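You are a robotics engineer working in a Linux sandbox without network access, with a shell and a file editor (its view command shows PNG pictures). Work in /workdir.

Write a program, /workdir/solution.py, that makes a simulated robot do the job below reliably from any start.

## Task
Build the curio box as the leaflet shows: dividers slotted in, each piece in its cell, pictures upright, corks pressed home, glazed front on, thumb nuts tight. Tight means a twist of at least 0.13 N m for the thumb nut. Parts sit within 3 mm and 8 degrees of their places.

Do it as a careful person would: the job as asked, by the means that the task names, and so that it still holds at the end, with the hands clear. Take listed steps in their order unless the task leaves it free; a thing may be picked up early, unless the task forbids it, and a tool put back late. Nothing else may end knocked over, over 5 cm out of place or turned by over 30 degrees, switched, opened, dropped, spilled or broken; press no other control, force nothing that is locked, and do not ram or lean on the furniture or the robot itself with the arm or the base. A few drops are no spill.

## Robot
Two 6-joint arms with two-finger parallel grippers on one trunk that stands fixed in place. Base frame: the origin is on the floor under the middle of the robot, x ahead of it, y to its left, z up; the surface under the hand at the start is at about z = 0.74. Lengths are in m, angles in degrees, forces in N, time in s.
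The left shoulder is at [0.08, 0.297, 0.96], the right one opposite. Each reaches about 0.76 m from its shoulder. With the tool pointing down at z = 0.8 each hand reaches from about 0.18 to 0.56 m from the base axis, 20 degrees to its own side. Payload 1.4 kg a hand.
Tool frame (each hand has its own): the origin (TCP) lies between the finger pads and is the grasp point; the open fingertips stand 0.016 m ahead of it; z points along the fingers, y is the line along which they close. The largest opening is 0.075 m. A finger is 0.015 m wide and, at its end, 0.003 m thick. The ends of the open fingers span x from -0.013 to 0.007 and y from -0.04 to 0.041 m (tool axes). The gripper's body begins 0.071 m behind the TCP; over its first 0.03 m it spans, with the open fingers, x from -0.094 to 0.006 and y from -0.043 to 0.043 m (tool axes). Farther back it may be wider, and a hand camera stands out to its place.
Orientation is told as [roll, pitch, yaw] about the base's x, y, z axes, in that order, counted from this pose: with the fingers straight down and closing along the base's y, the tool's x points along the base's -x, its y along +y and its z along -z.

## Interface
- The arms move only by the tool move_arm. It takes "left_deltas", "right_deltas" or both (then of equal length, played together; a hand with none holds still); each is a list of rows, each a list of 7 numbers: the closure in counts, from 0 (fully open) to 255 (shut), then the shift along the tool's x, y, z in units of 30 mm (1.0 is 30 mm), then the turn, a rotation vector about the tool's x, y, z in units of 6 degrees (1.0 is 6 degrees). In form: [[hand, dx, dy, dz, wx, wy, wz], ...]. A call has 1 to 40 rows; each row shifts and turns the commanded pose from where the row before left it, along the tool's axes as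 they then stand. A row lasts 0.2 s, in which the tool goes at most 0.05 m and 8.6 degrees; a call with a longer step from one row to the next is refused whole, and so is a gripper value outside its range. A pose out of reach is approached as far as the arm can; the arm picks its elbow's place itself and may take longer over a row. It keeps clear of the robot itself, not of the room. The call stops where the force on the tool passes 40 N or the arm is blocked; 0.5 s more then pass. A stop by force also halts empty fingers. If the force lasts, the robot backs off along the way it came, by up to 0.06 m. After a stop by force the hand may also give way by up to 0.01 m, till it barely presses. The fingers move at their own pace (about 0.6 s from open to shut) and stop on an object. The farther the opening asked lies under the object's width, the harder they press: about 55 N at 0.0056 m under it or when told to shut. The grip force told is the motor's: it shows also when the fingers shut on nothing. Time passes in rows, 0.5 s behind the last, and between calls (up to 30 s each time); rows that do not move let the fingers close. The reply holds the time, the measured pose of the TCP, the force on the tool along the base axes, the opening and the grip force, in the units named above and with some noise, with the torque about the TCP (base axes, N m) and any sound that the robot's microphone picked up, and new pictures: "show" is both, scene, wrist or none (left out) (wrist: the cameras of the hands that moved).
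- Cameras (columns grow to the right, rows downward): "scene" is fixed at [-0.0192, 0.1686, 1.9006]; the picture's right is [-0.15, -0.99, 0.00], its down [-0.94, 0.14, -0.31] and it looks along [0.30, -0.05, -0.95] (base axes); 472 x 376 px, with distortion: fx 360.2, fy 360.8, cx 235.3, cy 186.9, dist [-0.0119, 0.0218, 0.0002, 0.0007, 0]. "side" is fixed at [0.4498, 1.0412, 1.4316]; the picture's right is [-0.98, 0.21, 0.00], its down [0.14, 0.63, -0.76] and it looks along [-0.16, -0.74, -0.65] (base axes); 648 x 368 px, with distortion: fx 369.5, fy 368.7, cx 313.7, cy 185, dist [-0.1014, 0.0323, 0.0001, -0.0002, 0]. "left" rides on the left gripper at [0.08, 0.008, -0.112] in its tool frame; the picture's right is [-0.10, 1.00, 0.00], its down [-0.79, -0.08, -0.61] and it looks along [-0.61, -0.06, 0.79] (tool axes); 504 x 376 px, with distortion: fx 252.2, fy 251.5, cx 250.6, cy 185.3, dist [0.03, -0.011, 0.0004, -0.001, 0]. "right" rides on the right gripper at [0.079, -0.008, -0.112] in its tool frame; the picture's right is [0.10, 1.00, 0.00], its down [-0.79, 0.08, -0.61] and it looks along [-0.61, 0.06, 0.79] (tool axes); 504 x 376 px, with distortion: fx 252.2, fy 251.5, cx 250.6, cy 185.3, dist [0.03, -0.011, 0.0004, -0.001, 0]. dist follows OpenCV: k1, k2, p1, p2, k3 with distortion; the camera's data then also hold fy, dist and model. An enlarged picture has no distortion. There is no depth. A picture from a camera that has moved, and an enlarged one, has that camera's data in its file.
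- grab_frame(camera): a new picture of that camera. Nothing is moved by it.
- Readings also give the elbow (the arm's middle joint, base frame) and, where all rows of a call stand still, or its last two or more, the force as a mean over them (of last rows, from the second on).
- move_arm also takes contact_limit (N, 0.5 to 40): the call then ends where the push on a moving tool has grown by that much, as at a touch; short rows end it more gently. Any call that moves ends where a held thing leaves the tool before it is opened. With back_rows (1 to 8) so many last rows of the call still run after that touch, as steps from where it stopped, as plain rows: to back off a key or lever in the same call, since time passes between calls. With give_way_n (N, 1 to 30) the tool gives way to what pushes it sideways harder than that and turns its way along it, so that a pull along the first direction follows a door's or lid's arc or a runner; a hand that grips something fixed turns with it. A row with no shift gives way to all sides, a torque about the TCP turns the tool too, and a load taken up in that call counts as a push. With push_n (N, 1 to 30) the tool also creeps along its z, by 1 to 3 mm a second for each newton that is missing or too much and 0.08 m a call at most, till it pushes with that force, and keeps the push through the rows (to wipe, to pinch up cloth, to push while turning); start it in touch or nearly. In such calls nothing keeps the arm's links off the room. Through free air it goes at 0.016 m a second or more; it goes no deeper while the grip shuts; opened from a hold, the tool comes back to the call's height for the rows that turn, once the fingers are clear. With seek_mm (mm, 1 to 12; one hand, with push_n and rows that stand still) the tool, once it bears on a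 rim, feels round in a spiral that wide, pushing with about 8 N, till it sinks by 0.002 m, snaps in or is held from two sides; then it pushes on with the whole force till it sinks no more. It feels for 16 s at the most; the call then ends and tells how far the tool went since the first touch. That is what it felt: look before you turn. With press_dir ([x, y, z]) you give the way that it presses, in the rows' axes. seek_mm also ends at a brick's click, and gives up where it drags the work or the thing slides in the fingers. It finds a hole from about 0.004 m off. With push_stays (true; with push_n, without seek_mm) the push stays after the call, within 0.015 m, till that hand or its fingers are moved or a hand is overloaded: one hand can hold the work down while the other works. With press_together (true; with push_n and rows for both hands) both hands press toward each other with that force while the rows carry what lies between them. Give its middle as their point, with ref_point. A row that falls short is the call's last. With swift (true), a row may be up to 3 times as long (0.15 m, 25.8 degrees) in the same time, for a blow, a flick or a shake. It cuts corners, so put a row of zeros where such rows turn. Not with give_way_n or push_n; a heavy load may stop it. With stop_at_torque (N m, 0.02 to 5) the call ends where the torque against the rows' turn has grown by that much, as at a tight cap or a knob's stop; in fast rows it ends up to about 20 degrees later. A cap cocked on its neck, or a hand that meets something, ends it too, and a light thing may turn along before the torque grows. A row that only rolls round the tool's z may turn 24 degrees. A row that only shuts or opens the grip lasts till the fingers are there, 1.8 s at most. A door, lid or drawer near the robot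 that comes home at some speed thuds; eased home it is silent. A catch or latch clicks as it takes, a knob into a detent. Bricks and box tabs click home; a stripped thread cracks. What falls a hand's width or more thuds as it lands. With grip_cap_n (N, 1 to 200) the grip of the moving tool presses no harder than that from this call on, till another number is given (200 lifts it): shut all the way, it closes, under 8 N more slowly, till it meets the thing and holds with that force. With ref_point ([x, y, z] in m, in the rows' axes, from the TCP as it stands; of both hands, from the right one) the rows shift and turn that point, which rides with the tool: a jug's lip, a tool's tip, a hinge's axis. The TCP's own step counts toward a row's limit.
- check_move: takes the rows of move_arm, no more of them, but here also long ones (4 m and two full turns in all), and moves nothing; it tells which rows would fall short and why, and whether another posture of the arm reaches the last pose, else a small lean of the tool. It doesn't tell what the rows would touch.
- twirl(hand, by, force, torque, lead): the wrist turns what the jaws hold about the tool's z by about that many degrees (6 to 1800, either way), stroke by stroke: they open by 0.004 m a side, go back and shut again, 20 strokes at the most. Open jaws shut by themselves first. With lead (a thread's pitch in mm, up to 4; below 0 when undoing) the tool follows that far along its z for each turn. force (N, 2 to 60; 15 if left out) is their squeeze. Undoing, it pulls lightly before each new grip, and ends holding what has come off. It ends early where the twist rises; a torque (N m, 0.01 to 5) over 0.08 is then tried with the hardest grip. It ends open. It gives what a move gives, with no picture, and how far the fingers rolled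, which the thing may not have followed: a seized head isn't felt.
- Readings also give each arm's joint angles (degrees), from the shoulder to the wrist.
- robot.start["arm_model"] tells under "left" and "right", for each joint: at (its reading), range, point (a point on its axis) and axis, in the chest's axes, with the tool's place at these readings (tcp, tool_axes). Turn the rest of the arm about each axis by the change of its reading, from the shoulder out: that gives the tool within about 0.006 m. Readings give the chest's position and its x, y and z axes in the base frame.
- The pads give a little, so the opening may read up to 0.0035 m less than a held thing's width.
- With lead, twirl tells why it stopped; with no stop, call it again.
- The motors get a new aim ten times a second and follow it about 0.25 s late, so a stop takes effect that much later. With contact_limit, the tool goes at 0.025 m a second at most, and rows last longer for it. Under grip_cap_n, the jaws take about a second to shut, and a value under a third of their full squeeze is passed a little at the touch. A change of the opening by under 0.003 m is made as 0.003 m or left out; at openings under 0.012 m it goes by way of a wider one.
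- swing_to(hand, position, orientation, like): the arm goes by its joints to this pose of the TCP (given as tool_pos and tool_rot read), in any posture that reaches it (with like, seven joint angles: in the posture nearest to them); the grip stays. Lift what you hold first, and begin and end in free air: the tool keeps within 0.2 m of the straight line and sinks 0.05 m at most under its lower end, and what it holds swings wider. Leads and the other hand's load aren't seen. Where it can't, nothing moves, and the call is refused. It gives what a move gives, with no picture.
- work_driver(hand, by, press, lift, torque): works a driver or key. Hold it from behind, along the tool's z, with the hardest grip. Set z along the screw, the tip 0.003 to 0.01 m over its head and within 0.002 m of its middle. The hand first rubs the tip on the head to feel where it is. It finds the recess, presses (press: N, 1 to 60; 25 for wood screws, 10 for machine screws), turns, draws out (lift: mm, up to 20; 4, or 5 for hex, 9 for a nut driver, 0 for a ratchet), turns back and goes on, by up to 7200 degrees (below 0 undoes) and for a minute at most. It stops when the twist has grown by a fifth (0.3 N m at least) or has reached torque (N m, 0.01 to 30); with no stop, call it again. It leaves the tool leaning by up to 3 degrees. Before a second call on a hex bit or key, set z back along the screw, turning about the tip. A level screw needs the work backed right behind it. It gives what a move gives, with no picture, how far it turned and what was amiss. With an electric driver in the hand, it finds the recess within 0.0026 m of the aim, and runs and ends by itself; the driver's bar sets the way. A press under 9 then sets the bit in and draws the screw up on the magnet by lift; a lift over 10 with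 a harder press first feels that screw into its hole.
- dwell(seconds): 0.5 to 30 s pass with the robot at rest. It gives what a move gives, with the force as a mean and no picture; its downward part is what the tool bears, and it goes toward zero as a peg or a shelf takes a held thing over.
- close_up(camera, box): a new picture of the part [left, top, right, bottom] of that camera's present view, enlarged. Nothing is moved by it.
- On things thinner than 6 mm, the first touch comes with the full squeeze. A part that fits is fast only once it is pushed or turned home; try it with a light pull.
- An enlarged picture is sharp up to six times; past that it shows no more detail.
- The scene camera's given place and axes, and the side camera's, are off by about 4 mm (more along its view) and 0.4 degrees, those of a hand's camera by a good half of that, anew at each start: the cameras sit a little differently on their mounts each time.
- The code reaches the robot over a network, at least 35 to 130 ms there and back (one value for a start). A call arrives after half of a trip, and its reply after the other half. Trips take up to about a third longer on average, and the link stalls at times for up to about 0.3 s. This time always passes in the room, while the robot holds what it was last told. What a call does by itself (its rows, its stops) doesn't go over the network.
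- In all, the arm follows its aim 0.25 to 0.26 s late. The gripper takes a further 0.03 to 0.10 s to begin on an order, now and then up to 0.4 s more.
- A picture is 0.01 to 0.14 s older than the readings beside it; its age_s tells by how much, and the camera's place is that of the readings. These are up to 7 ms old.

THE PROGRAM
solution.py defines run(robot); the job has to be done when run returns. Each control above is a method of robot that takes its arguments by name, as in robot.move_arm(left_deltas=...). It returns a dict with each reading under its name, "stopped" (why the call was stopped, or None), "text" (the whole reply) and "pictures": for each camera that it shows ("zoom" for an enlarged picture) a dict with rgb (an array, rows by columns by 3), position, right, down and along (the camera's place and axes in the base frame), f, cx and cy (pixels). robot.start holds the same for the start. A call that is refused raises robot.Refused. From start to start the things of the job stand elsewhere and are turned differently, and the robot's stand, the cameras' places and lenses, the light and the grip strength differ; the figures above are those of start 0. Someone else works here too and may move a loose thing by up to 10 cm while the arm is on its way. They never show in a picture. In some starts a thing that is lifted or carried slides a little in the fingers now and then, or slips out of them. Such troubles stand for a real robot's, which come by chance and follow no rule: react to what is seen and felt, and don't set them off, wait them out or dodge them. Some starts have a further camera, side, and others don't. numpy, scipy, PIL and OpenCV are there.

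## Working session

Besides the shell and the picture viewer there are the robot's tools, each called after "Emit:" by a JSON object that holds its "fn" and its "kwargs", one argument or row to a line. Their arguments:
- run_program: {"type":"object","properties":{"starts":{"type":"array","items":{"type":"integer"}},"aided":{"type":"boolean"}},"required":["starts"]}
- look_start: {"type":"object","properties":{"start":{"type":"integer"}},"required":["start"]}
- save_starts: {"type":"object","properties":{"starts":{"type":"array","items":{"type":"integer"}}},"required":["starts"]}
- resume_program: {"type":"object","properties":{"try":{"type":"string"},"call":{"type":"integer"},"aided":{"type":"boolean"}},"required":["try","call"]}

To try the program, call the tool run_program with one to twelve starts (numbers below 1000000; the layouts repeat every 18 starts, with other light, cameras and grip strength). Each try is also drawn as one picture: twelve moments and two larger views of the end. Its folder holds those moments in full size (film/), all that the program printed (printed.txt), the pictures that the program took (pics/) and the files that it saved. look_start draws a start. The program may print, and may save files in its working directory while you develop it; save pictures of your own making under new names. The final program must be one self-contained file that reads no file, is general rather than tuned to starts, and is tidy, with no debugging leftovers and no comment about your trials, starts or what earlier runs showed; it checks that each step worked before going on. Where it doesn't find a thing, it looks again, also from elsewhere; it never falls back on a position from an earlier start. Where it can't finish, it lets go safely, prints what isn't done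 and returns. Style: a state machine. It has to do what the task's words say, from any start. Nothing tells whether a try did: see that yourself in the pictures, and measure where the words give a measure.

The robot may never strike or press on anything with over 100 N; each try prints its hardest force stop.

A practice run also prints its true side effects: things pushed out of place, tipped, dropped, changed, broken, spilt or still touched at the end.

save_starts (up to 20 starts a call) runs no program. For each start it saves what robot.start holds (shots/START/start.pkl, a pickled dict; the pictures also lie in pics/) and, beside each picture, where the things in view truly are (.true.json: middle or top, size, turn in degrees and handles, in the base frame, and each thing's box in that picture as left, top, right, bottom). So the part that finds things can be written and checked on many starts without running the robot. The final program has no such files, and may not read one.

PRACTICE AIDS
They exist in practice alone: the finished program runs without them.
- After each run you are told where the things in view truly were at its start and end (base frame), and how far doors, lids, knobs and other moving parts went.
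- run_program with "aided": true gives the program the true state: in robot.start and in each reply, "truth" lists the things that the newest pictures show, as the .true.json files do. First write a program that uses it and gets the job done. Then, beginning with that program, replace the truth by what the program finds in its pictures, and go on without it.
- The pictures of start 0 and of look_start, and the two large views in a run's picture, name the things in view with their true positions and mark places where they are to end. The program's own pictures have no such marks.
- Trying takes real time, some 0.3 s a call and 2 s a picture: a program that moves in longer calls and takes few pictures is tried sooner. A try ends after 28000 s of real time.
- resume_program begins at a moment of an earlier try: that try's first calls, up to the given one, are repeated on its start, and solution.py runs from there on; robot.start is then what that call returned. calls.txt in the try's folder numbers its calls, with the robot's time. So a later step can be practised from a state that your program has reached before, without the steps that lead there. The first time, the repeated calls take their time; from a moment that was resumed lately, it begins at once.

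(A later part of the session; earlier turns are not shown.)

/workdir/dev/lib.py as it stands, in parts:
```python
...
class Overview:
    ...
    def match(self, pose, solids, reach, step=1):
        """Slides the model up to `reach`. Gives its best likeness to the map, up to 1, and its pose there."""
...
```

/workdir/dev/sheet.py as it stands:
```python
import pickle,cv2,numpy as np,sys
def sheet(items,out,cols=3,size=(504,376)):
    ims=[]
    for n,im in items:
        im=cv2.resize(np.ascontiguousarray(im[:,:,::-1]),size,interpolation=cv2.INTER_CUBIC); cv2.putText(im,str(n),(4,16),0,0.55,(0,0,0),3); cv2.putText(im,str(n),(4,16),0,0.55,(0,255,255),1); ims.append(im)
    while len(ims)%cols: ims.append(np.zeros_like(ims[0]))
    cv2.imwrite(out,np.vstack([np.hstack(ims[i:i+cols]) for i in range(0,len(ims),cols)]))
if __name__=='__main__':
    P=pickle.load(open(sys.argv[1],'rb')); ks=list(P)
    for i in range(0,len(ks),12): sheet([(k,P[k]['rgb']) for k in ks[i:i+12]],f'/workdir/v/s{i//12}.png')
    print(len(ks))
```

```bash
cd /workdir; cat src/p8*.py src/p3*.py
```

```text
# ---------------------------------------------------------------------------------------------
# What is known of the bench

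class Bench:
    """The poses of the case, the rack, the leaflet and the parts, and the ways to measure them.

    Of the fixed cameras, the one that looks down most steeply serves as the scene camera.
    """

    def __init__(self, robot):
        self.robot, self.parts, pictures = robot, kit(), robot.start["pictures"]
        self.camera = min((name for name in pictures if name not in SIDES), key=lambda name: pictures[name]["along"][2])
        self.case = self.rack = self.home = self.leaflet = self.mat = self.spaces = self.unseen = None
        self.fix, self.empty = np.eye(4), []

    def missing(self):
        return [part for part in self.parts if part.pose is None]

    def others(self, but=None):
        return [part for part in self.parts if part is not but and part.pose is not None]

    def stock(self):
        """The dividers in the rack."""
        return [part for part in self.others() if part.kind == "divider"
                and (np.abs((inv(self.rack) @ part.pose)[:2, 3]) < [0.15, 0.048]).all()]

    def bodies(self, but=None, rack=True):
        parts = [part for part in self.others(but) if rack or part not in self.stock()]
        return [(self.case, CASE)] + [(self.rack, RACK)] * rack + [(part.pose, part.bulk) for part in parts]

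    def covers(self):
        """All that stands on the mat, with the panes of the glazed front."""
        return self.bodies() + [(part.pose, FRONT_PANE) for part in self.others() if part.kind == "front"]

    def terrain(self, but=None, rack=True):
        if self.leaflet is None:
            return Terrain([])
        return Terrain(self.bodies(but, rack), self.leaflet, self.mat)

    def marks(self):
        """The case with the large parts that are built in."""
        return CASE + [Posed(part.goal, solid) for part in self.parts if part.placed and not part.small
                       for solid in part.solids]

    def in_case(self, pose):
        return (np.abs((inv(self.case) @ pose)[:2, 3]) < [0.135, 0.072]).all()

    def rack_marks(self):
        """The rack with the dividers that are in it."""
        return RACK + [Posed(inv(self.rack) @ part.pose, solid) for part in self.stock() for solid in part.solids]

    def move_case(self, pose):
        for part in self.others() if self.case is not None else ():
            if self.in_case(part.pose):
                part.pose = pose @ inv(self.case) @ part.pose
        self.case = pose

    def move_rack(self, pose):
        if self.rack is None:
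            self.rack = self.home = pose
            for part, (_, (x, y)) in zip(self.parts, RACK_SLOTS):
                part.pose = pose @ at(x * MM, y * MM, 5 * MM)
        for part in self.stock():
            part.pose = pose @ inv(self.rack) @ part.pose
        self.rack = pose

    def move_all(self, change):
        """Corrects all that the scene camera has told."""
        self.fix, self.case, self.rack, self.home, self.leaflet = (
            change @ pose for pose in (self.fix, self.case, self.rack, self.home, self.leaflet))
        self.mat, self.spaces, self.unseen = (apply(change, points) for points in (self.mat, self.spaces, self.unseen))
        for part in self.others():
            part.pose = change @ part.pose

    def scene(self):
        picture = Picture(self.robot.grab_frame(camera=self.camera)["pictures"][self.camera])
        picture.pose = self.fix @ picture.told
        return picture

    def find_case(self, whole, hiding):
        """Finds the case in the scene picture. The first time, its size also tells the camera's true height."""
        view = Overview([whole], BENCH, hiding)
        view.keep_to(view.outline())
        contents = [Posed(part.goal, solid) for part in self.parts if part.placed and part.small for solid in part.solids]
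        likeness, pose = view.find_large(self.marks() + contents, self.case)
        zoom = close_up(self.robot, self.camera, whole, apply(pose, block_hull((-160, 160), (-95, 95), (0, 60)).corners()))
        fit = Fit([zoom], pose, self.marks(), [TABLE, (pose, contents)],
                  [0.005, 0.005, 0.01 if self.case is None else 1e-4, 1e-3, 1e-3, 0.03], reach=12)
        note("find_case", likeness, fit.score, inv(pose) @ fit.pose, inv(pose if self.case is None else self.case) @ fit.pose)  #D
        if likeness < 0.5 or fit.score < 0.35:
            raise Trouble("the case isn't found")
        if self.case is None:
            self.fix = levelled(fit.pose) @ inv(fit.pose)
            whole.pose = self.fix @ whole.told
        self.move_case(levelled(fit.pose))

    def find_leaflet(self, view, hiding):
        """Finds the leaflet, which faces the robot from behind the case."""
        fits = []
        for y in (-0.15, 0, 0.15):
            pose = on_table(self.case[0, 3] + 0.15, self.case[1, 3] + y)
            for reach, step in ((0.08, 4), (0.02, 2)):
                pose = view.match(pose, LEAFLET, reach, step)[1]
            fits.append(Fit(view.pictures[:1], pose, LEAFLET, [TABLE, (self.case, CASE), *hiding],
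                            [0.01, 0.01, 0.001, 0.001, 0.001, 0.05], reach=8, blind=True))
        note("leaflet", [(fit.score, fit.count, fit.pose[:2, 3] / MM) for fit in fits])  #D
        self.leaflet = levelled(max(fits, key=lambda fit: fit.score).pose)

    def survey(self, arms):
        """Finds everything that the scene camera shows."""
        whole, hiding = self.scene(), [PLATE] + [arm_body(arm) for arm in arms]
        self.find_case(whole, hiding)
        view = Overview(scan(self.robot, self.camera, whole, BENCH), BENCH, hiding)
        self.mat = view.outline()
        inland = cv2.erode(view.keep_to(self.mat), np.ones((21, 21)), borderValue=0) > 0
        self.spaces = view.points[::20, ::20][inland[::20, ::20]]
        view.hide([(self.case, self.marks())])
        likeness, rack = view.find_large(FULL_RACK if self.rack is None else self.rack_marks(), self.rack)
        if likeness < 0.5:
            raise Trouble("the rack isn't found")
        self.move_rack(rack)
        view.hide([(rack, FULL_RACK)], 3)
        front = next(part for part in self.parts if part.kind == "front")
        if not front.placed:
            likeness, pose = view.find_large(FRONT)
            front.pose = pose if likeness > 0.5 else None
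            view.hide([(pose, FRONT_PANE)] * (likeness > 0.5), 3)
        if self.leaflet is None:
            self.find_leaflet(view, hiding)
        view.hide([(self.leaflet, EASEL)], 3)
        self.unseen = view.points[::10, ::10][(inland & ~view.seen)[::10, ::10]]
        self.assign(view, [part for part in self.parts if part.small and not part.placed])

    def assign(self, view, parts):
        """Shares out the spots in a view among these parts. A part whose place is hidden stays where it was."""
        spots = [spot for spot in view.find_small({part.name: part.solids for part in parts})
                 if all(gap_xy(pose, max(spot.values(), key=lambda match: match[0])[1]) > 0.012 for pose in self.empty)]
        scores = np.full((len(parts), len(spots) + len(parts)), 0.58)
        for row, part in zip(scores, parts):
            row[:len(spots)] = [likeness + 0.06 * (part.pose is not None and gap_xy(part.pose, pose) < 0.02)
                                for likeness, pose in (spot[part.name] for spot in spots)]
        for part, column in zip(parts, linear_sum_assignment(scores, maximize=True)[1]):
            if column < len(spots):
                part.pose = spots[column][part.name][1]
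            elif part.pose is not None and view.share(view.seen, apply(part.pose, part.middle)) > 0.7:
                part.pose = None
        note("assign", len(spots), [p.name for p in parts if p.pose is None], np.sort(scores.max(1))[:3])  #D

    def disturbed(self):
        """Whether the scene picture shows bare mat where something should be. Small parts that are gone count as missing."""
        view = Overview([self.scene()], BENCH)
        gone = [part for part in self.others() if part.small and not part.placed
                and view.share(view.bare, apply(part.pose, part.middle)) > 0.65]
        for part in gone:
            note("gone", part.name, part.pose[:2, 3] / MM)  #D
            part.pose = None
        points = [apply(self.case, [x, y, 0.02]) for x in (-0.12, 0.12) for y in (-0.055, 0.055)]
        points += [apply(self.rack, [x, y, 0.012]) for x in (-0.135, 0.135) for y in (-0.03, 0.03)]
        points += [apply(part.pose, [x, y, 0.006]) for part in self.others() if part.kind == "front"
                   for x in (-0.133, 0.133) for y in (-0.07, 0.07)]
        shares = [view.share(view.bare, point) for point in points]
        if max(shares) > 0.4: note("disturbed", max(shares), points[int(np.argmax(shares))] / MM)  #D
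        return bool(gone) or max(shares) > 0.65

    def sight(self, arm, hiding=(), fix=None):
        """A picture of the hand's camera and the tool's pose, both set right by the case that it shows, or else by `fix`."""
        picture = arm.picture()
        scenery = [TABLE, arm.hand(), *hiding] + [(part.pose, part.bulk) for part in self.parts if part.placed and part.small]
        best = None
        for reach in (9, 26):
            fit = Fit([picture], self.case, self.marks(), scenery, np.array([0.004] * 3 + [0.01] * 3) * reach / 9,
                      axes=arm.pose, reach=reach, rounds=(4, 3, 2, 2))
            best = fit if best is None or fit.score > best.score + 0.05 else best
            if best.score > 0.55:
                break
        self.score = best.score, best.count  #D
        if best.score < 0.45: keep("sight", picture, best, scenery)  #D
        if best.score > (0.3 if fix is None else 0.4):
            fix = self.case @ inv(best.pose)
        elif fix is None:
            raise Trouble("the hand's camera doesn't show the case where it was")
        picture.pose = fix @ picture.pose
        return picture, fix @ arm.pose

    def follow_case(self, arm, tool, share=1.0):
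        """Moves the case toward where the arm's readings put it, given the tool's pose from a sight."""
        self.move_case(blend(self.case, levelled(frame(self.case[:3, :3], (arm.pose @ inv(tool) @ self.case)[:3, 3])), share))

    def close_fit(self, arm, picture, tool, part, pose, sigma, axes=None, scenery=(), depths=(-4, -2, 2, 4)):
        """Fits a small part to a close-up. `sigma` holds in the tool's axes unless others are given."""
        zoom = close_up(self.robot, arm.side, picture, part.around(pose, 1.3))
        middle, scenery = apply(pose, part.middle), [arm.hand(tool, 1.0), *scenery]
        variants = [shifted(pose, unit(middle - zoom.pose[:3, 3]) * depth * MM) for depth in depths]
        fit = Fit([zoom], pose, part.bulk, scenery, sigma, axes=frame(tool[:3, :3] if axes is None else axes, middle),
                  reach=24, blind=True, rounds=(5, 4, 3, 2), variants=variants)
        keep("close", zoom, fit, scenery, fit.score < 0.5)  #D
        return fit

    def find_rack(self, picture, hiding):
        """Measures the rack in a picture of a hand's camera. Tells whether it shows it standing on the mat."""
        around = [self.rack @ at(x * MM, y * MM, 0, turn * DEG)
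                  for x in (-14, 0, 14) for y in range(-18, 19, 6) for turn in range(-6, 7, 3)]
        fits = []
        for reach, variants in ((14, ()), (8, around)):
            if not fits or fits[0].score < 0.55:
                fits.append(Fit([picture], self.rack, self.rack_marks(), [TABLE, *hiding], [0.01, 0.01, 0.001, 0.002, 0.002, 0.05],
                                reach=reach, variants=variants))
        fit = max(fits, key=lambda fit: fit.score)
        note("  rack", [fit.score for fit in fits], fit.count, inv(self.rack) @ fit.pose, "home", inv(self.home) @ fit.pose)  #D
        keep("rack", picture, fit, [TABLE, *hiding], fit.score < 0.6)  #D
        if fit.score > 0.35:
            self.move_rack(fit.pose)
        return fit.score > 0.35

    def locate(self, arm, part):
        """Measures a part under the hand. Returns the part that it turns out to be, or None where there is none."""
        picture = arm.picture()
        if part.small and not self.in_case(part.pose):
            view = Overview([picture], part.pose[:2, 3] + np.array([[-0.09], [0.09]]), [arm.hand(), (self.rack, RACK), (self.case, CASE)])
            rivals = [rival for rival in self.parts if rival.kind == part.kind and not rival.placed]
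            matches = {rival: view.match(part.pose, rival.solids, 0.016) for rival in [part] + rivals}
            note("  locate", part.name, {r.name: m[0] for r, m in matches.items()}, inv(part.pose) @ matches[part][1])  #D
            if matches[part][0] < 0.6: keep("locate", picture)  #D
            if max(likeness for likeness, _ in matches.values()) < 0.5:
                return None
            if part.kind == "block":
                zoom = close_up(self.robot, arm.side, picture, part.around(matches[part][1], 1.6))
                matches = {rival: read_block(zoom, matches[part][1], rival.name) for rival in rivals}
                note("  read", {r.name: m[0] for r, m in matches.items()}, inv(part.pose) @ matches[part][1])  #D
                if max(likeness for likeness, _ in matches.values()) < 0.5:
                    return None
            found = max(matches, key=lambda rival: matches[rival][0] + 0.03 * (rival is part))
            part.pose, found.pose = found.pose, matches[found][1]
            part = found
        elif part in self.stock() and not self.find_rack(picture, [arm.hand()]):
            return None
        yaw = 1e-4 if part.turns is ROUND else 0.03
        scenery = [TABLE, arm.hand()] + self.bodies(part)
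        fit = Fit([picture], part.pose, part.solids, scenery,
                  [0.002 if part.kind == "divider" else 0.006, 0.006, 0.001, 0.002, 0.002, yaw], reach=16 if part.kind == "front" else 6)
        note("  hover", fit.score, fit.count, inv(part.pose) @ fit.pose)  #D
        keep("hover", picture, fit, scenery, fit.score < 0.5)  #D
        if fit.score > 0.4:
            part.pose = fit.pose
        elif not part.small:
            return None
        if part.small:
            fit = self.close_fit(arm, picture, arm.pose, part, part.pose, [0.003] * 3 + [0.002, 0.002, yaw], np.eye(3))
            note("  close", fit.score, fit.count, inv(part.pose) @ fit.pose)  #D
            if fit.score > 0.5:
                part.pose = fit.pose
        return part

    def in_place(self, arm, part):
        """Where the hand's camera shows a part that should be in its place; None where it doesn't show it there."""
        picture, tool = self.sight(arm)
        goal = self.case @ part.goal
        if part.small:
            fit = self.close_fit(arm, picture, tool, part, goal, [0.002] * 3 + [0.02, 0.02, 0.02 if part.kind == "block" else 1e-4],
                                 np.eye(3), self.bodies(part), ())
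        else:
            scenery = [TABLE, arm.hand(tool)] + self.bodies(part)
            fit = Fit([picture], goal, part.solids, scenery, [0.001, 0.001, 0.003, 0.01, 0.02, 0.005], reach=5)
            keep("check", picture, fit, scenery, fit.score < 0.5)  #D
        note("  offset", fit.score, fit.count, inv(goal) @ fit.pose, self.score)  #D
        return fit.pose if fit.score > 0.3 else None

    def blind_spots(self):
        """Groups of points on the free mat that the scene camera hasn't shown, the largest first."""
        terrain = Terrain(self.covers(), self.leaflet, self.mat)
        points, groups = np.array([point for point in self.unseen if terrain.clearance(point[None] - 8 * MM * UP, 7)]), []
        while len(points) > 3:
            near = norm(points[:, None] - points) < 0.09
            near = near[near.sum(1).argmax()]
            groups.append(points[near][::1 + near.sum() // 12])
            points = points[~near]
        return groups

    def stages(self, part):
        """Places to put a part down on its way: free slots for a short divider, free spots on the mat for a small part."""
        if part.name == "short divider":
            return [self.case @ twin.goal for twin in self.parts if twin.name == part.name and twin is not part
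                    and not any(gap_xy(other.pose, self.case @ twin.goal) < 0.01 for other in self.others() if other.name == part.name)]
        terrain, spots = self.terrain(), []
        disc = np.array([[r * np.cos(a), r * np.sin(a), 0.002] for r in (0.008, 0.02, 0.032) for a in ROUND])
        for x, y, _ in sorted(self.spaces, key=lambda space: norm(space[:2] - [0.33, 0])) if part.small else ():
            if len(spots) < 20 and terrain.clearance(apply(on_table(x, y), disc), 7):
                spots.append(on_table(x, y))
        return [spot @ at(yaw=yaw) for spot in spots for yaw in (ROUND[::2] if part.kind == "block" else [0])]


# ---------------------------------------------------------------------------------------------
# Models, in millimetres, each with its origin under its middle

MAT, DARK, SHADE, PAPER = (165, 178, 156), (74, 73, 75), (30, 29, 30), (205, 190, 160)
BRASS, FINGER = (205, 160, 60), (58, 58, 60)
PIGMENT = {"blue": (80, 118, 188), "red": (190, 84, 72), "green": (96, 158, 84)}
THREAD = {"red": (160, 45, 50), "black": (55, 52, 58)}
PAINT = {"watch": (197, 189, 182), "bee": (225, 191, 105), "fish": (235, 168, 108)}
DRAWINGS = {
    "watch": "8858567577 5625246374 2222223243 2111112224 1124332115 2357774416 2456865505 "
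             "4675458713 4688478713 4577667505 3466656217 5346330068 6643003798 5787778887",
    "bee": "4445689987 4555689986 5545578886 5544346665 5554015665 3334005433 3222003333 "
           "4443114676 4433015575 4433014565 4544444554 5555544444 5555544444 4555544444",
    "fish": "4434237654 3443023665 3343003554 3345435444 3345423444 3454422344 4675322343 "
            "5775322333 6665322333 8764323333 9853223343 9844213343 7644114344 6433223434"}
CELLS = {"blue jar": (-96, 32), "bee block": (-32, 32), "red reel": (32, 32), "green jar": (96, 32),
         "watch block": (-96, -32), "red jar": (-32, -32), "fish block": (32, -32), "black reel": (96, -32)}
STUDS = [(-131, -67), (131, 67), (131, -67), (-131, 67)]
FLOOR, SEAT_TOP, PEG_TOP, RIM, STUD_TOP = 6.0, 11.0, 28.0, 42.0, 55.5


def dim(colour, share=0.58):
    return tuple(share * np.array(colour))


def slab(x, y, z0, z1, top, side, middle=(0, 0), step=6 * MM):
    return Box((middle[0] - x / 2, middle[1] - y / 2, z0), (middle[0] + x / 2, middle[1] + y / 2, z1), top, side, step)


def fence(outer, inner, z0, z1, top, side, middle=(0, 0)):
    bars = []
    for sign in (-1, 1):
        x, y = np.add(middle, sign * np.add(outer, inner) / 4)
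        bars += [slab(outer[0], (outer[1] - inner[1]) / 2, z0, z1, top, side, (middle[0], y)),
                 slab((outer[0] - inner[0]) / 2, outer[1], z0, z1, top, side, (x, middle[1]))]
    return bars


def case_model():
    lining = FLOOR + 0.2
    solids = [slab(253, 125, 1, lining, PAPER, SHADE)] + fence((271, 143), (253, 125), 1, RIM, DARK, SHADE)
    solids += [Round(x, y, 2.43, RIM, STUD_TOP, BRASS, dim(BRASS, 0.9), count=8) for x, y in STUDS]
    for name, (x, y) in CELLS.items():
        variety, kind = name.split()
        if kind == "jar":
            solids += [Round(x, y, 17.95, lining, SEAT_TOP, PIGMENT[variety], dim(PIGMENT[variety]), bore=14.6)]
        elif kind == "reel":
            solids += [Round(x, y, 17.6, lining, lining + 0.3, THREAD[variety], THREAD[variety]),
                       Round(x, y, 3.42, lining, PEG_TOP - 1, (215, 175, 130), (130, 95, 60), count=8)]
        else:
            solids += fence((38.15, 48.15), (31.25, 41.25), lining, SEAT_TOP, (190, 145, 105), (50, 35, 20), (x, y))
    return solids


@functools.lru_cache(maxsize=None)
def finger_models(width_mm, colour=UNKNOWN, margin=0.0):
    """Both fingers in the tool frame. A section gives z, the near and the far edge's x and the thickness."""
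    sections = [(16.3, 5.5, -6, 0.5), (14.3, 7, -7.7, 2), (6, 7, -15.2, 3.6), (-4, 7, -22.4, 5.2), (-14, 7, -29, 7.4),
                (-26, 7, -36.2, 12.5), (-40, 7, -59, 18.3), (-56, 7, -80, 25), (-70, 7, -80, 25)]
    return [Hull([(x, sign * (width_mm / 2 + 0.5 + y), z + margin) for z, near, far, thick in pair
                  for x in (near + margin, far - margin) for y in (-margin, thick + margin)], colour, 2 * MM)
            for sign in (-1, 1) for pair in zip(sections, sections[1:])]


def jar_model(colour):
    return [Round(0, 0, 12, 1.8, 15, colour, dim(np.add(colour, MAT), 0.33), count=40)]


def reel_model(thread):
    pale = (232, 193, 148)
    return [Round(0, 0, 12.94, 26.9, 30, pale, dim(pale, 0.7), count=40), Round(0, 0, 3.96, 30, 30.02, SHADE, SHADE),
            Round(0, 0, 12.24, 3.1, 26.9, SHADE, dim(thread, 0.65), count=40),
            Round(0, 0, 12.94, 0, 3.1, pale, dim(pale, 0.7), count=40)]


def divider_model(length, slots, half, top, side):
    """A board with slots at these x through its lower (0) or upper (1) half."""
    ends = [-length / 2, *(x + d for x in slots for d in (-1.75, 1.75)), length / 2]
    return ([Box((a, -1.5, 0), (b, 1.5, 35), top, side, 3 * MM) for a, b in zip(ends[::2], ends[1::2])]
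            + [slab(3.5, 3, 17.5 * (1 - half), 17.5 * (2 - half), top, side, (x, 0), 20 * MM) for x in slots])


def block_hull(xs, ys, zs, step=12 * MM):
    return Hull(list(itertools.product(xs, ys, zs)), step=step)


PALM = block_hull((-97, 9), (-48, 48), (-101, -64))
WRIST = block_hull((-90, -10), (-35, 35), (-200, -101))
CAMERA = block_hull((68, 106), (-24, 24), (-142, -102), step=8 * MM)
CASE = case_model()
RACK = [slab(305, 96, 0, 14, (190, 155, 115), (135, 115, 82), step=5 * MM)]
LONG_DIVIDER = divider_model(258, (-64, 0, 64), 1, (100, 160, 148), (55, 108, 100))
SHORT_DIVIDER = divider_model(130, (0,), 0, (240, 225, 192), (165, 147, 118))
RACK_SLOTS = [(258, (0, 34)), (130, (-80, 0)), (130, (80, 0)), (130, (0, -34))]
FULL_RACK = RACK + [slab(length, 3, 5, 40, like[0].top, like[0].side, middle)
                    for (length, middle), like in zip(RACK_SLOTS, [LONG_DIVIDER] + 3 * [SHORT_DIVIDER])]
GLASS = [Round(0, 0, 14, 0, 0.9, PAPER, SHADE, foot=13.45, count=0), Round(0, 0, 14, 0.9, 15.95, PAPER, MAT, count=40),
         Round(0, 0, 10.8, 15.95, 18.45, PAPER, SHADE, foot=14, count=40),
         Round(0, 0, 10.8, 18.45, 23, PAPER, MAT, count=40), Round(0, 0, 9.25, 23, 23.02, SHADE, SHADE, count=40)]
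CORK = [Round(0, 0, 11.45, 6.4, 16, (218, 170, 113), (115, 90, 58), count=48), Round(0, 0, 9, 0, 6.4, SHADE, SHADE, count=0)]
NUT = [Round(0, 0, 9.95, 4, 13, BRASS, dim(BRASS, 0.6), count=48), Round(0, 0, 2.75, 13, 13.02, (60, 35, 10), SHADE),
       Round(0, 0, 6.3, 0, 4, SHADE, SHADE, count=0)]
FRONT = (fence((285, 157), (250, 123), 0, 6, DARK, dim(DARK, 0.8)) + [slab(14, 123, 0, 6, DARK, dim(DARK, 0.8))]
         + [Round(0, 0, 9.8, 15, 27, BRASS, dim(BRASS, 0.7), count=32), Round(0, 0, 5, 6, 15, BRASS, dim(BRASS), count=0)]
         + [Round(x, y, 3.05, 6, 6.05, (10, 10, 10), SHADE, count=12) for x, y in STUDS])
FRONT_PANE = [slab(285, 157, 0, 6, DARK, DARK), Round(0, 0, 10, 6, 27, BRASS, BRASS)]
PLATE = (on_table(0, 0), [block_hull((-120, 168), (-445, 445), (100, 123))])
TABLE = (on_table(0, 0), [Box((-500, -1500, -30), (1500, 1500, 0), MAT, MAT)])
EASEL = [Hull([(x, y, z) for y in (-213, 213) for x, z in ((0, 0), (152, 264), (155, 264), (260, 0))])]
LEAFLET = [Hull([(x, y, z) for y in (-210, 210) for x, z in ((0, 0), (152, 264), (160, 0), (155, 264))],
                (206, 198, 186), 8 * MM)]
```

```bash
cd /workdir; cat dev/td.py; python3 dev/td.py 044 fail 8 short 30 | cut -c1-220 | head -120
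```

```text
import sys,re,glob,numpy as np
# td.py RUN fail|ok [max] [kind]: divider ends per look: along(+ toward near wall) / y near, y far / h near, h far
n=0
for d in sorted(glob.glob(f'/workdir/runs/{sys.argv[1]}*')):
  for b in open(d+'/log.txt').read().split('\n== '):
    h=re.match(r'insert (\w+) divider call (\d+)',b)
    if not h or ('TROUBLE' in b)!=(sys.argv[2]=='fail') or (len(sys.argv)>4 and h.group(1)!=sys.argv[4]): continue
    half=129 if h.group(1)=='long' else 65
    L=np.array([[float(x) for x in m.replace('|','').split()] for m in re.findall(r'  look \[([^\]]*)\]',b)]); S=re.findall(r'  large ([\d.]+)',b)
    if len(L)<3: continue
    end=np.sign(L[1,4]); out=[]
    for l,s in list(zip(L,S))[2:int(sys.argv[5]) if len(sys.argv)>5 else 14]:
        yn,yf=l[1]+end*half*np.radians(l[5]),l[1]-end*half*np.radians(l[5]); hn,hf=l[2]-36-end*half*np.radians(l[4]),l[2]-36+end*half*np.radians(l[4])
        out.append(f'{end*l[0]:+.1f}/{yn:+.1f},{yf:+.1f}/{hn:.1f},{hf:.1f}'+('?' if float(s)<.45 else ''))
    print(d[-7:],h.group(1),h.group(2),len(L),' '.join(out)); n+=1
    if n>=int(sys.argv[3]): sys.exit()
start36 short 283 32 -0.2/-1.4,-1.2/9.4,15.0 +0.6/-2.0,-1.8/5.9,11.5 +0.7/-0.6,-0.6/5.8,12.0 -1.3/+1.4,+1.4/1.0,7.4 -0.3/-0.9,-0.7/4.7,10.3 -0.3/+1.0,+0.8/1.0,7.6 +0.3/+1.2,+1.2/1.3,7.7 +0.3/-0.6,-0.8/1.0,6.6 +0.8/-3.4,-
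start39 short 830 31 -1.4/-1.5,-1.5/5.8,12.4? -0.5/-1.0,-1.2/6.2,12.4? -0.5/-0.2,-0.2/3.6,9.2? -0.6/-0.1,+0.1/3.5,9.3? -0.8/+0.5,+1.1/3.4,10.4? -1.0/+0.7,+1.7/3.5,10.9? -1.2/+1.3,+1.9/3.5,11.3? -0.2/+2.5,+2.7/3.9,10.3? +
start39 short 965 27 +0.5/+0.9,+0.9/4.5,10.3 +0.2/-0.8,-0.8/4.9,11.5 +0.3/-0.5,-0.3/3.6,9.8 +1.4/-0.9,-0.9/4.1,9.7 +0.7/-0.0,+0.6/4.6,10.2 +0.6/+0.2,+0.8/0.5,6.1 +0.8/+0.4,+1.4/0.5,6.7 +1.5/+0.7,+1.9/0.5,7.1 +1.3/+1.0,+2
start41 short 253 27 -2.3/+0.6,+1.0/2.8,8.2 -1.4/-0.2,-0.8/5.0,10.8 +0.6/-0.0,+0.2/4.4,10.6 +0.5/-0.3,-0.1/-4.2,2.2? +0.0/-1.3,-0.7/-6.3,0.5 -0.7/-0.8,+0.2/-8.1,0.5 -0.2/-1.8,-0.6/-7.3,0.5 -0.6/-1.1,-0.7/-7.5,0.7 -0.4/-1
start41 short 372 33 -1.5/+0.8,+0.6/4.6,11.0 +0.4/+1.3,+1.3/2.6,8.4 +0.6/-1.6,-1.4/5.8,12.0 +0.5/+0.0,-0.2/1.8,8.0 -1.6/-1.0,-1.0/5.6,12.0 -0.4/+0.2,-0.0/3.4,9.2 -0.0/+0.5,+0.3/-3.6,2.2 -2.3/-1.0,-0.8/-6.2,1.0 -1.5/-0.5,
start50 short 317 28 -0.8/-0.2,+0.0/6.0,12.4 -0.9/-0.4,+0.0/2.8,9.2 -0.1/-0.1,-0.1/4.8,10.6 +0.6/-0.4,-0.4/0.7,6.3 +0.5/-0.2,-0.2/0.7,6.5 +0.4/+0.1,+0.3/0.7,7.1 +0.3/+0.3,+0.5/0.7,7.5 +1.3/+0.3,+0.3/4.6,10.4 -0.7/+0.0,+0
```

```bash
cd /workdir/dev; cat show.py; ls ../runs/044_start50/pics | sed -n '340,362p' | tr '\n' ' '
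```

```text
import sys,glob,cv2,os; sys.path.insert(0,'/workdir/dev')
from sheet import sheet
run=sys.argv[1]; items=[]
for pat in sys.argv[2:]:
    fs=sorted(glob.glob(f'/workdir/runs/{run}/k/{pat}*.jpg')) or sorted(glob.glob(f'/workdir/runs/{run}/{pat}'))
    items+=[(os.path.basename(f)[:-4],cv2.imread(f)[...,::-1]) for f in fs]
print(len(items)); sheet(items[:12],'/workdir/v/a.png',cols=min(3,len(items)) if len(items)!=4 else 2)
313_left.png 315_zoom.json 315_zoom.png 317_right.json 317_right.png 318_left.json 318_left.png 319_zoom.json 319_zoom.png 321_right.json 321_right.png 322_left.json 322_left.png 323_zoom.json 323_zoom.png 325_right.json 325_right.png 326_left.json 326_left.png 327_zoom.json 327_zoom.png 329_right.json 329_right.png 
```

```bash
cd /workdir; python3 dev/td.py 044 fail 8 short 34 | fold -w 230; cd dev; python3 show.py 044_start50 'pics/349_right.png' 'pics/356_zoom.png' 'pics/355_left.png' 'pics/353_right.png'
```

```text
start36 short 283 32 -0.2/-1.4,-1.2/9.4,15.0 +0.6/-2.0,-1.8/5.9,11.5 +0.7/-0.6,-0.6/5.8,12.0 -1.3/+1.4,+1.4/1.0,7.4 -0.3/-0.9,-0.7/4.7,10.3 -0.3/+1.0,+0.8/1.0,7.6 +0.3/+1.2,+1.2/1.3,7.7 +0.3/-0.6,-0.8/1.0,6.6 +0.8/-3.4,-3.4/0.8,6.
0 +1.5/-5.4,-5.4/0.8,5.4 +1.6/-5.5,-5.5/0.8,4.6 +1.1/+0.5,+0.3/3.2,8.8 +0.1/+1.2,+0.0/5.1,9.7 +0.0/-0.7,+0.5/5.8,12.8 -0.1/+0.9,+0.7/4.4,10.6 +1.3/-0.6,-0.2/6.4,12.8 +0.5/+1.6,+1.6/2.6,9.0 +0.1/+0.3,+0.5/4.2,10.0 +0.5/-1.6,-1.4/0.
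8,6.0 +1.5/-3.4,-3.2/0.7,5.5 +1.8/-4.0,-3.8/0.6,5.0 +2.1/-5.6,-5.4/0.7,4.3 +0.3/-0.9,-1.1/2.3,7.9 -0.3/+0.8,+0.4/1.0,6.8 -1.6/-0.1,+1.1/2.1,8.9 -0.2/-0.5,-0.7/5.2,11.4 -0.8/-1.9,-1.7/0.9,6.1 +0.6/-4.7,-4.7/0.9,6.1 +0.5/-5.4,-5.4/0
.7,5.9 +0.9/-7.1,-7.1/0.7,5.5
start39 short 830 31 -1.4/-1.5,-1.5/5.8,12.4? -0.5/-1.0,-1.2/6.2,12.4? -0.5/-0.2,-0.2/3.6,9.2? -0.6/-0.1,+0.1/3.5,9.3? -0.8/+0.5,+1.1/3.4,10.4? -1.0/+0.7,+1.7/3.5,10.9? -1.2/+1.3,+1.9/3.5,11.3? -0.2/+2.5,+2.7/3.9,10.3? +3.2/-2.6,-
2.2/3.4,8.4? -1.0/+2.0,+2.2/4.0,10.6? -0.9/+0.8,+0.4/3.9,10.3? -0.4/-0.4,-0.8/3.4,10.0? -0.6/+1.3,+1.5/3.4,9.8? -0.2/+1.3,+1.7/4.9,10.5? -0.2/+1.8,+1.6/3.3,9.5? -0.4/+2.1,+2.1/3.3,10.1? -0.6/+2.5,+2.7/3.4,10.6? -0.8/+2.8,+3.0/3.4,
10.8? -1.4/-1.0,-1.4/3.4,9.8? +1.4/-0.7,-0.7/3.6,8.6? -0.2/-0.0,+0.2/5.1,11.3? +2.0/-0.2,+0.2/3.3,9.5? -1.1/-0.5,-0.5/4.4,10.6? -1.1/-0.4,-0.2/3.6,9.8? +0.7/+0.4,+0.4/4.9,11.1? +1.0/-0.0,+0.2/3.2,9.4? +0.7/+0.4,+1.0/3.3,10.1? +0.4
/+0.7,+1.3/3.2,10.4? +0.2/+1.0,+2.0/3.2,11.0?
start39 short 965 27 +0.5/+0.9,+0.9/4.5,10.3 +0.2/-0.8,-0.8/4.9,11.5 +0.3/-0.5,-0.3/3.6,9.8 +1.4/-0.9,-0.9/4.1,9.7 +0.7/-0.0,+0.6/4.6,10.2 +0.6/+0.2,+0.8/0.5,6.1 +0.8/+0.4,+1.4/0.5,6.7 +1.5/+0.7,+1.9/0.5,7.1 +1.3/+1.0,+2.4/0.5,6.7
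 -1.1/+2.1,+1.9/4.3,10.1 +0.6/+0.6,+1.0/3.9,9.5 +0.5/+1.3,+1.7/0.6,6.4 +0.5/+1.4,+1.8/0.4,6.6 +0.5/+1.6,+2.2/0.5,7.1 +0.4/+1.8,+2.4/0.6,8.0 -0.0/+0.2,+0.8/3.7,10.1 +2.3/-3.2,-2.6/1.3,6.9 -0.5/+1.0,+0.8/6.2,11.8 +1.0/-1.3,-1.3/2.1,
7.9 -1.7/-0.4,-0.8/5.8,12.0 -0.4/-0.7,-0.3/6.0,11.8 -0.4/-0.7,-0.3/0.6,6.2 -0.3/-0.5,-0.1/0.4,6.8 -0.4/-0.4,+0.0/0.4,6.8 -0.4/+0.1,+0.5/0.4,7.4
start41 short 253 27 -2.3/+0.6,+1.0/2.8,8.2 -1.4/-0.2,-0.8/5.0,10.8 +0.6/-0.0,+0.2/4.4,10.6 +0.5/-0.3,-0.1/-4.2,2.2? +0.0/-1.3,-0.7/-6.3,0.5 -0.7/-0.8,+0.2/-8.1,0.5 -0.2/-1.8,-0.6/-7.3,0.5 -0.6/-1.1,-0.7/-7.5,0.7 -0.4/-1.1,-0.5/5.
8,11.6 +0.4/+0.9,+0.7/3.4,9.6 +0.4/-0.4,-0.6/3.9,10.1 +0.2/+1.4,+1.4/4.4,10.0 +0.1/+1.1,+1.1/3.5,9.1 -0.5/+0.6,+0.6/2.7,8.5 -0.7/+0.4,+0.2/-5.2,1.0 -1.7/-1.5,-0.5/-6.2,0.8 -1.4/-0.4,+0.0/-7.8,1.0 -0.8/-1.0,-1.6/-8.6,1.0 -0.2/-1.5,
-1.5/-7.0,0.8 +0.5/-0.7,-0.3/4.8,11.0 +1.2/-0.6,-0.4/-5.1,1.1 -0.4/-1.6,-1.0/-7.1,0.7 -1.3/-1.5,-0.9/-8.1,0.7 -0.8/-1.6,-1.0/-7.9,0.9 -0.4/-0.9,-1.9/-7.1,0.9
start41 short 372 33 -1.5/+0.8,+0.6/4.6,11.0 +0.4/+1.3,+1.3/2.6,8.4 +0.6/-1.6,-1.4/5.8,12.0 +0.5/+0.0,-0.2/1.8,8.0 -1.6/-1.0,-1.0/5.6,12.0 -0.4/+0.2,-0.0/3.4,9.2 -0.0/+0.5,+0.3/-3.6,2.2 -2.3/-1.0,-0.8/-6.2,1.0 -1.5/-0.5,-0.1/-7.2,
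1.4 -1.9/-1.5,-0.3/-6.3,1.5 -2.7/-0.9,-1.9/-6.8,1.2 +0.7/+0.2,-0.4/4.8,10.0 -0.7/+0.5,+1.7/4.9,11.5 +0.5/+0.6,+0.6/5.0,11.2 +0.4/+0.3,+0.1/-5.0,1.2 -1.2/-1.1,-1.1/-6.2,1.0 -1.9/-0.7,-0.3/-7.4,1.4 -2.8/-1.3,-1.5/-7.3,1.1 -0.9/-1.3,
-2.3/-6.4,1.0 -1.8/-0.5,-0.5/6.4,12.2 -2.0/-1.0,-0.8/4.1,9.9 +0.4/+1.2,+0.6/0.1,5.3 -0.9/-2.0,-1.6/5.6,12.2 +0.2/-0.9,-1.1/5.5,11.7 +1.8/+1.3,+0.1/-0.8,4.8 +0.1/-0.6,-0.2/6.6,12.0 +0.2/-1.9,-1.7/-2.5,4.3 -0.0/-1.6,-1.2/-6.4,1.0 -0
.6/-1.0,-0.8/-7.6,1.2 -1.4/-1.4,-1.2/-7.1,1.3 -1.4/-2.2,-1.8/-7.0,1.0
start50 short 317 28 -0.8/-0.2,+0.0/6.0,12.4 -0.9/-0.4,+0.0/2.8,9.2 -0.1/-0.1,-0.1/4.8,10.6 +0.6/-0.4,-0.4/0.7,6.3 +0.5/-0.2,-0.2/0.7,6.5 +0.4/+0.1,+0.3/0.7,7.1 +0.3/+0.3,+0.5/0.7,7.5 +1.3/+0.3,+0.3/4.6,10.4 -0.7/+0.0,+0.0/2.5,8.1
 -0.1/+1.5,+0.9/4.4,10.8 +0.9/+0.5,+0.3/2.6,8.2 -0.8/+0.2,-0.2/4.8,11.4 -0.0/+0.4,+0.4/4.8,11.0 +0.5/+0.5,+0.5/0.9,6.7 +0.4/+0.7,+0.9/0.7,7.3 +0.3/+1.0,+1.4/0.9,7.9 +0.1/+1.2,+1.6/0.8,8.0 +1.1/-0.8,-0.8/4.3,10.1 -0.4/+0.3,+0.5/4.2
,10.6 +1.0/-1.1,-1.5/4.2,10.4 +0.3/-0.1,+0.1/3.5,9.3 +0.1/-0.6,-0.8/2.8,8.4 -0.4/-0.5,-0.5/0.9,6.7 -0.4/-0.3,-0.1/0.8,7.4 -0.5/-0.1,+0.3/0.8,8.0 -0.6/+0.2,+0.6/0.8,8.0
3
```

View /workdir/v/a.png

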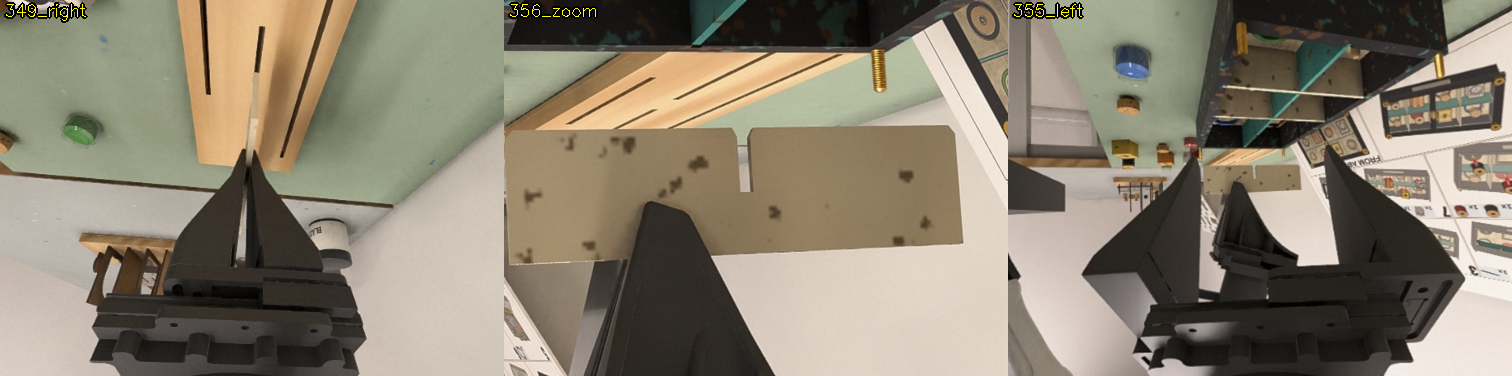

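```bash
cd /workdir; cat > dev/t82.py <<'E'
import sys,re,glob,numpy as np
# first descents: y before, y after, along after, entered
rows=[]
for run in sys.argv[1:]:
 for d in sorted(glob.glob(f'/workdir/runs/{run}*')):
  for b in open(d+'/log.txt').read().split('\n== '):
    h=re.match(r'insert (\w+) divider call (\d+)',b)
    if not h: continue
    half=129 if h.group(1)=='long' else 65
    L=np.array([[float(x) for x in m.replace('|','').split()] for m in re.findall(r'  look \[([^\]]*)\]',b)]); S=[float(s) for s in re.findall(r'  large ([\d.]+)',b)]
    if len(L)<3: continue
    end=np.sign(L[1,4]); T=[]
    for l in L:
        T.append((end*l[0],l[1]+end*half*np.radians(l[5]),l[1]-end*half*np.radians(l[5]),l[2]-36-end*half*np.radians(l[4]),l[2]-36+end*half*np.radians(l[4]),l[3]))
    T=np.array(T)
    for i in range(2,len(T)):
        if T[i-1,3]>2 and T[i,3]<1.2 and abs(T[i-1,1])<1.0 and S[i]>.45:
            rows.append((h.group(1),d[-7:],h.group(2),T[i-1,0],T[i-1,1],T[i,0],T[i,1],T[i,3],T[i,5]))
ent=[r for r in rows if r[7]<-1.5]; no=[r for r in rows if r[7]>=-1.5]
print(len(ent),len(no))
for name,R in (('entered',ent),('not',no)):
    print(name)
    for r in R: print('  %s %s %s along %.1f y %.1f -> along %.1f y %.1f h %.1f roll %.1f'%r)
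E
python3 dev/t82.py 044
```

```text
50 24
entered
  short start36 146 along -0.5 y 0.1 -> along -1.3 y 0.3 h -4.2 roll 0.0
  short start36 208 along -0.0 y 0.1 -> along 0.6 y 0.4 h -1.6 roll -0.0
  long start37 97 along -0.0 y -0.3 -> along -0.4 y -0.3 h -3.4 roll -0.1
  short start37 160 along -0.2 y -0.2 -> along -0.5 y -0.4 h -3.3 roll 0.1
  short start37 223 along 0.2 y 0.1 -> along 0.1 y -0.3 h -4.5 roll 0.0
  short start37 290 along 0.8 y -0.0 -> along -0.0 y -0.4 h -3.4 roll 0.3
  long start38 69 along -0.6 y 0.1 -> along 0.0 y -0.5 h -4.7 roll -0.0
  short start38 147 along 0.4 y 0.2 -> along -0.4 y 0.0 h -3.2 roll -0.3
  short start38 210 along -1.1 y 0.8 -> along 0.0 y 0.4 h -4.7 roll 0.4
  short start38 210 along -0.2 y 0.8 -> along 0.5 y 0.1 h -4.3 roll -0.1
  long start39 166 along 0.1 y 0.1 -> along -0.5 y -0.9 h -4.0 roll -0.3
  long start39 258 along -0.4 y 0.5 -> along -0.7 y 0.2 h -2.0 roll -0.3
  long start39 258 along -0.4 y 0.7 -> along -1.1 y 1.0 h -3.7 roll -0.2
  long start39 258 along -0.3 y -0.6 -> along -0.6 y -0.9 h -3.9 roll -0.0
  long start39 361 along 1.3 y -0.9 -> along -0.8 y -0.7 h -4.4 roll 0.1
  long start39 361 along -0.6 y 0.2 -> along -0.7 y 0.1 h -3.7 roll -0.1
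  long start39 500 along 0.6 y 0.0 -> along -1.4 y -0.1 h -3.0 roll -0.1
  long start39 500 along -1.0 y -0.9 -> along -1.6 y 1.1 h -4.3 roll -0.1
  long start39 500 along 0.3 y -0.5 -> along 0.2 y -0.5 h -2.4 roll 0.1
  long start39 667 along -0.3 y 0.3 -> along -0.9 y 0.4 h -2.1 roll -0.3
  short start39 747 along 0.1 y -0.3 -> along 0.2 y 0.6 h -2.9 roll 0.2
  short start39 1084 along 0.8 y 0.4 -> along 0.2 y 0.3 h -2.3 roll -0.2
  short start39 1165 along -0.5 y 0.0 -> along 0.1 y -0.6 h -2.9 roll -0.1
  long start41 81 along -0.7 y -0.9 -> along -1.2 y -0.2 h -4.0 roll -0.1
  short start41 253 along -0.5 y 0.6 -> along -0.7 y 0.4 h -5.2 roll -0.1
  short start41 253 along 0.5 y -0.7 -> along 1.2 y -0.6 h -5.1 roll 0.3
  short start41 372 along -0.4 y 0.2 -> along -0.0 y 0.5 h -3.6 roll 0.1
  short start41 372 along 0.5 y 0.6 -> along 0.4 y 0.3 h -5.0 roll 0.1
  short start41 372 along 0.1 y -0.6 -> along 0.2 y -1.9 h -2.5 roll -0.2
  short start41 515 along 0.0 y 0.1 -> along 0.9 y -1.1 h -2.5 roll 0.5
  short start41 515 along 0.8 y 0.8 -> along -0.4 y -0.6 h -2.8 roll -0.1
  short start41 515 along -0.3 y -0.9 -> along 0.3 y -1.2 h -3.4 roll 0.1
  short start41 682 along 0.5 y -0.1 -> along 0.2 y -0.6 h -2.1 roll -0.2
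  short start41 750 along -0.7 y -0.1 -> along -0.3 y 0.3 h -3.7 roll -0.1
  long start42 65 along 0.7 y -0.2 -> along -0.2 y 0.1 h -3.4 roll -0.0
  short start42 121 along -0.1 y 0.0 -> along -1.0 y -0.3 h -3.3 roll 0.1
  short start42 196 along -0.4 y -0.3 -> along -0.1 y -0.3 h -4.5 roll -0.2
  short start44 229 along 1.1 y 0.5 -> along 0.9 y 0.2 h -5.0 roll 0.1
  short start44 314 along -0.1 y 0.2 -> along -0.2 y 0.4 h -3.8 roll 0.1
  long start46 55 along -0.6 y 0.6 -> along -0.4 y -0.0 h -4.6 roll -0.0
  short start46 337 along 0.6 y 0.1 -> along 0.4 y 0.2 h -3.6 roll 0.1
  long start49 62 along 0.7 y -0.5 -> along -0.1 y 0.1 h -3.3 roll 0.1
  short start49 219 along -0.8 y 0.7 -> along -1.4 y 0.0 h -3.6 roll 0.1
  short start49 293 along 0.7 y 0.0 -> along 0.6 y -0.2 h -2.8 roll -0.1
  short start50 163 along -0.9 y 0.1 -> along 0.2 y 0.0 h -4.0 roll 0.1
  short start50 253 along -0.4 y 0.0 -> along -0.3 y 0.1 h -4.4 roll -0.0
  short start50 440 along -0.3 y -0.3 -> along 0.0 y 0.3 h -3.9 roll -0.1
  short start51 121 along -0.7 y 0.2 -> along -0.5 y 0.1 h -4.9 roll -0.3
  short start51 203 along 0.3 y -0.2 -> along 0.1 y 0.3 h -4.4 roll 0.1
  short start51 261 along 0.4 y -0.3 -> along 0.7 y -0.6 h -1.9 roll -0.1
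not
  short start36 283 along 0.7 y -0.6 -> along -1.3 y 1.4 h 1.0 roll 0.0
  short start36 283 along -0.3 y -0.9 -> along -0.3 y 1.0 h 1.0 roll 0.5
  short start36 283 along 0.1 y 0.3 -> along 0.5 y -1.6 h 0.8 roll -0.5
  short start36 283 along 0.3 y -0.9 -> along -0.3 y 0.8 h 1.0 roll 0.3
  short start36 283 along -0.2 y -0.5 -> along -0.8 y -1.9 h 0.9 roll -0.6
  long start39 85 along -0.1 y -0.2 -> along -0.5 y -0.2 h -1.3 roll 0.3
  long start39 667 along 0.1 y -0.6 -> along 2.9 y 1.2 h 0.4 roll -0.1
  short start39 965 along 0.7 y -0.0 -> along 0.6 y 0.2 h 0.5 roll 0.1
  short start39 965 along 0.6 y 0.6 -> along 0.5 y 1.3 h 0.6 roll 0.3
  short start39 965 along -0.4 y -0.7 -> along -0.4 y -0.7 h 0.6 roll 0.1
  short start41 372 along 0.2 y -0.9 -> along 1.8 y 1.3 h -0.8 roll 0.2
  long start44 60 along -1.1 y -0.2 -> along 3.3 y -2.5 h 0.1 roll -0.1
  long start44 60 along 0.2 y 0.2 -> along -0.4 y 0.4 h -1.2 roll -0.0
  short start46 130 along 1.6 y 0.5 -> along -1.4 y 0.7 h -0.4 roll 0.3
  short start46 130 along 0.5 y -0.3 -> along -0.5 y 1.5 h -0.2 roll 0.4
  short start46 130 along -0.4 y 0.3 -> along -0.7 y -1.8 h -1.4 roll -0.3
  short start46 130 along 0.3 y 0.5 -> along -0.0 y -0.0 h -1.4 roll -0.0
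  short start49 145 along 0.8 y 0.0 -> along 0.5 y -0.7 h -1.4 roll 0.1
  short start49 219 along 0.0 y 0.8 -> along -0.9 y -0.7 h 0.9 roll -0.2
  long start50 85 along 0.3 y 0.3 -> along 1.5 y 0.5 h -1.2 roll 0.5
  short start50 317 along -0.1 y -0.1 -> along 0.6 y -0.4 h 0.7 roll 0.2
  short start50 317 along -0.0 y 0.4 -> along 0.5 y 0.5 h 0.9 roll -0.2
  short start50 317 along 0.1 y -0.6 -> along -0.4 y -0.5 h 0.9 roll 0.0
  long start51 65 along 0.2 y -0.0 -> along -0.1 y 0.4 h -0.7 roll -0.0
```

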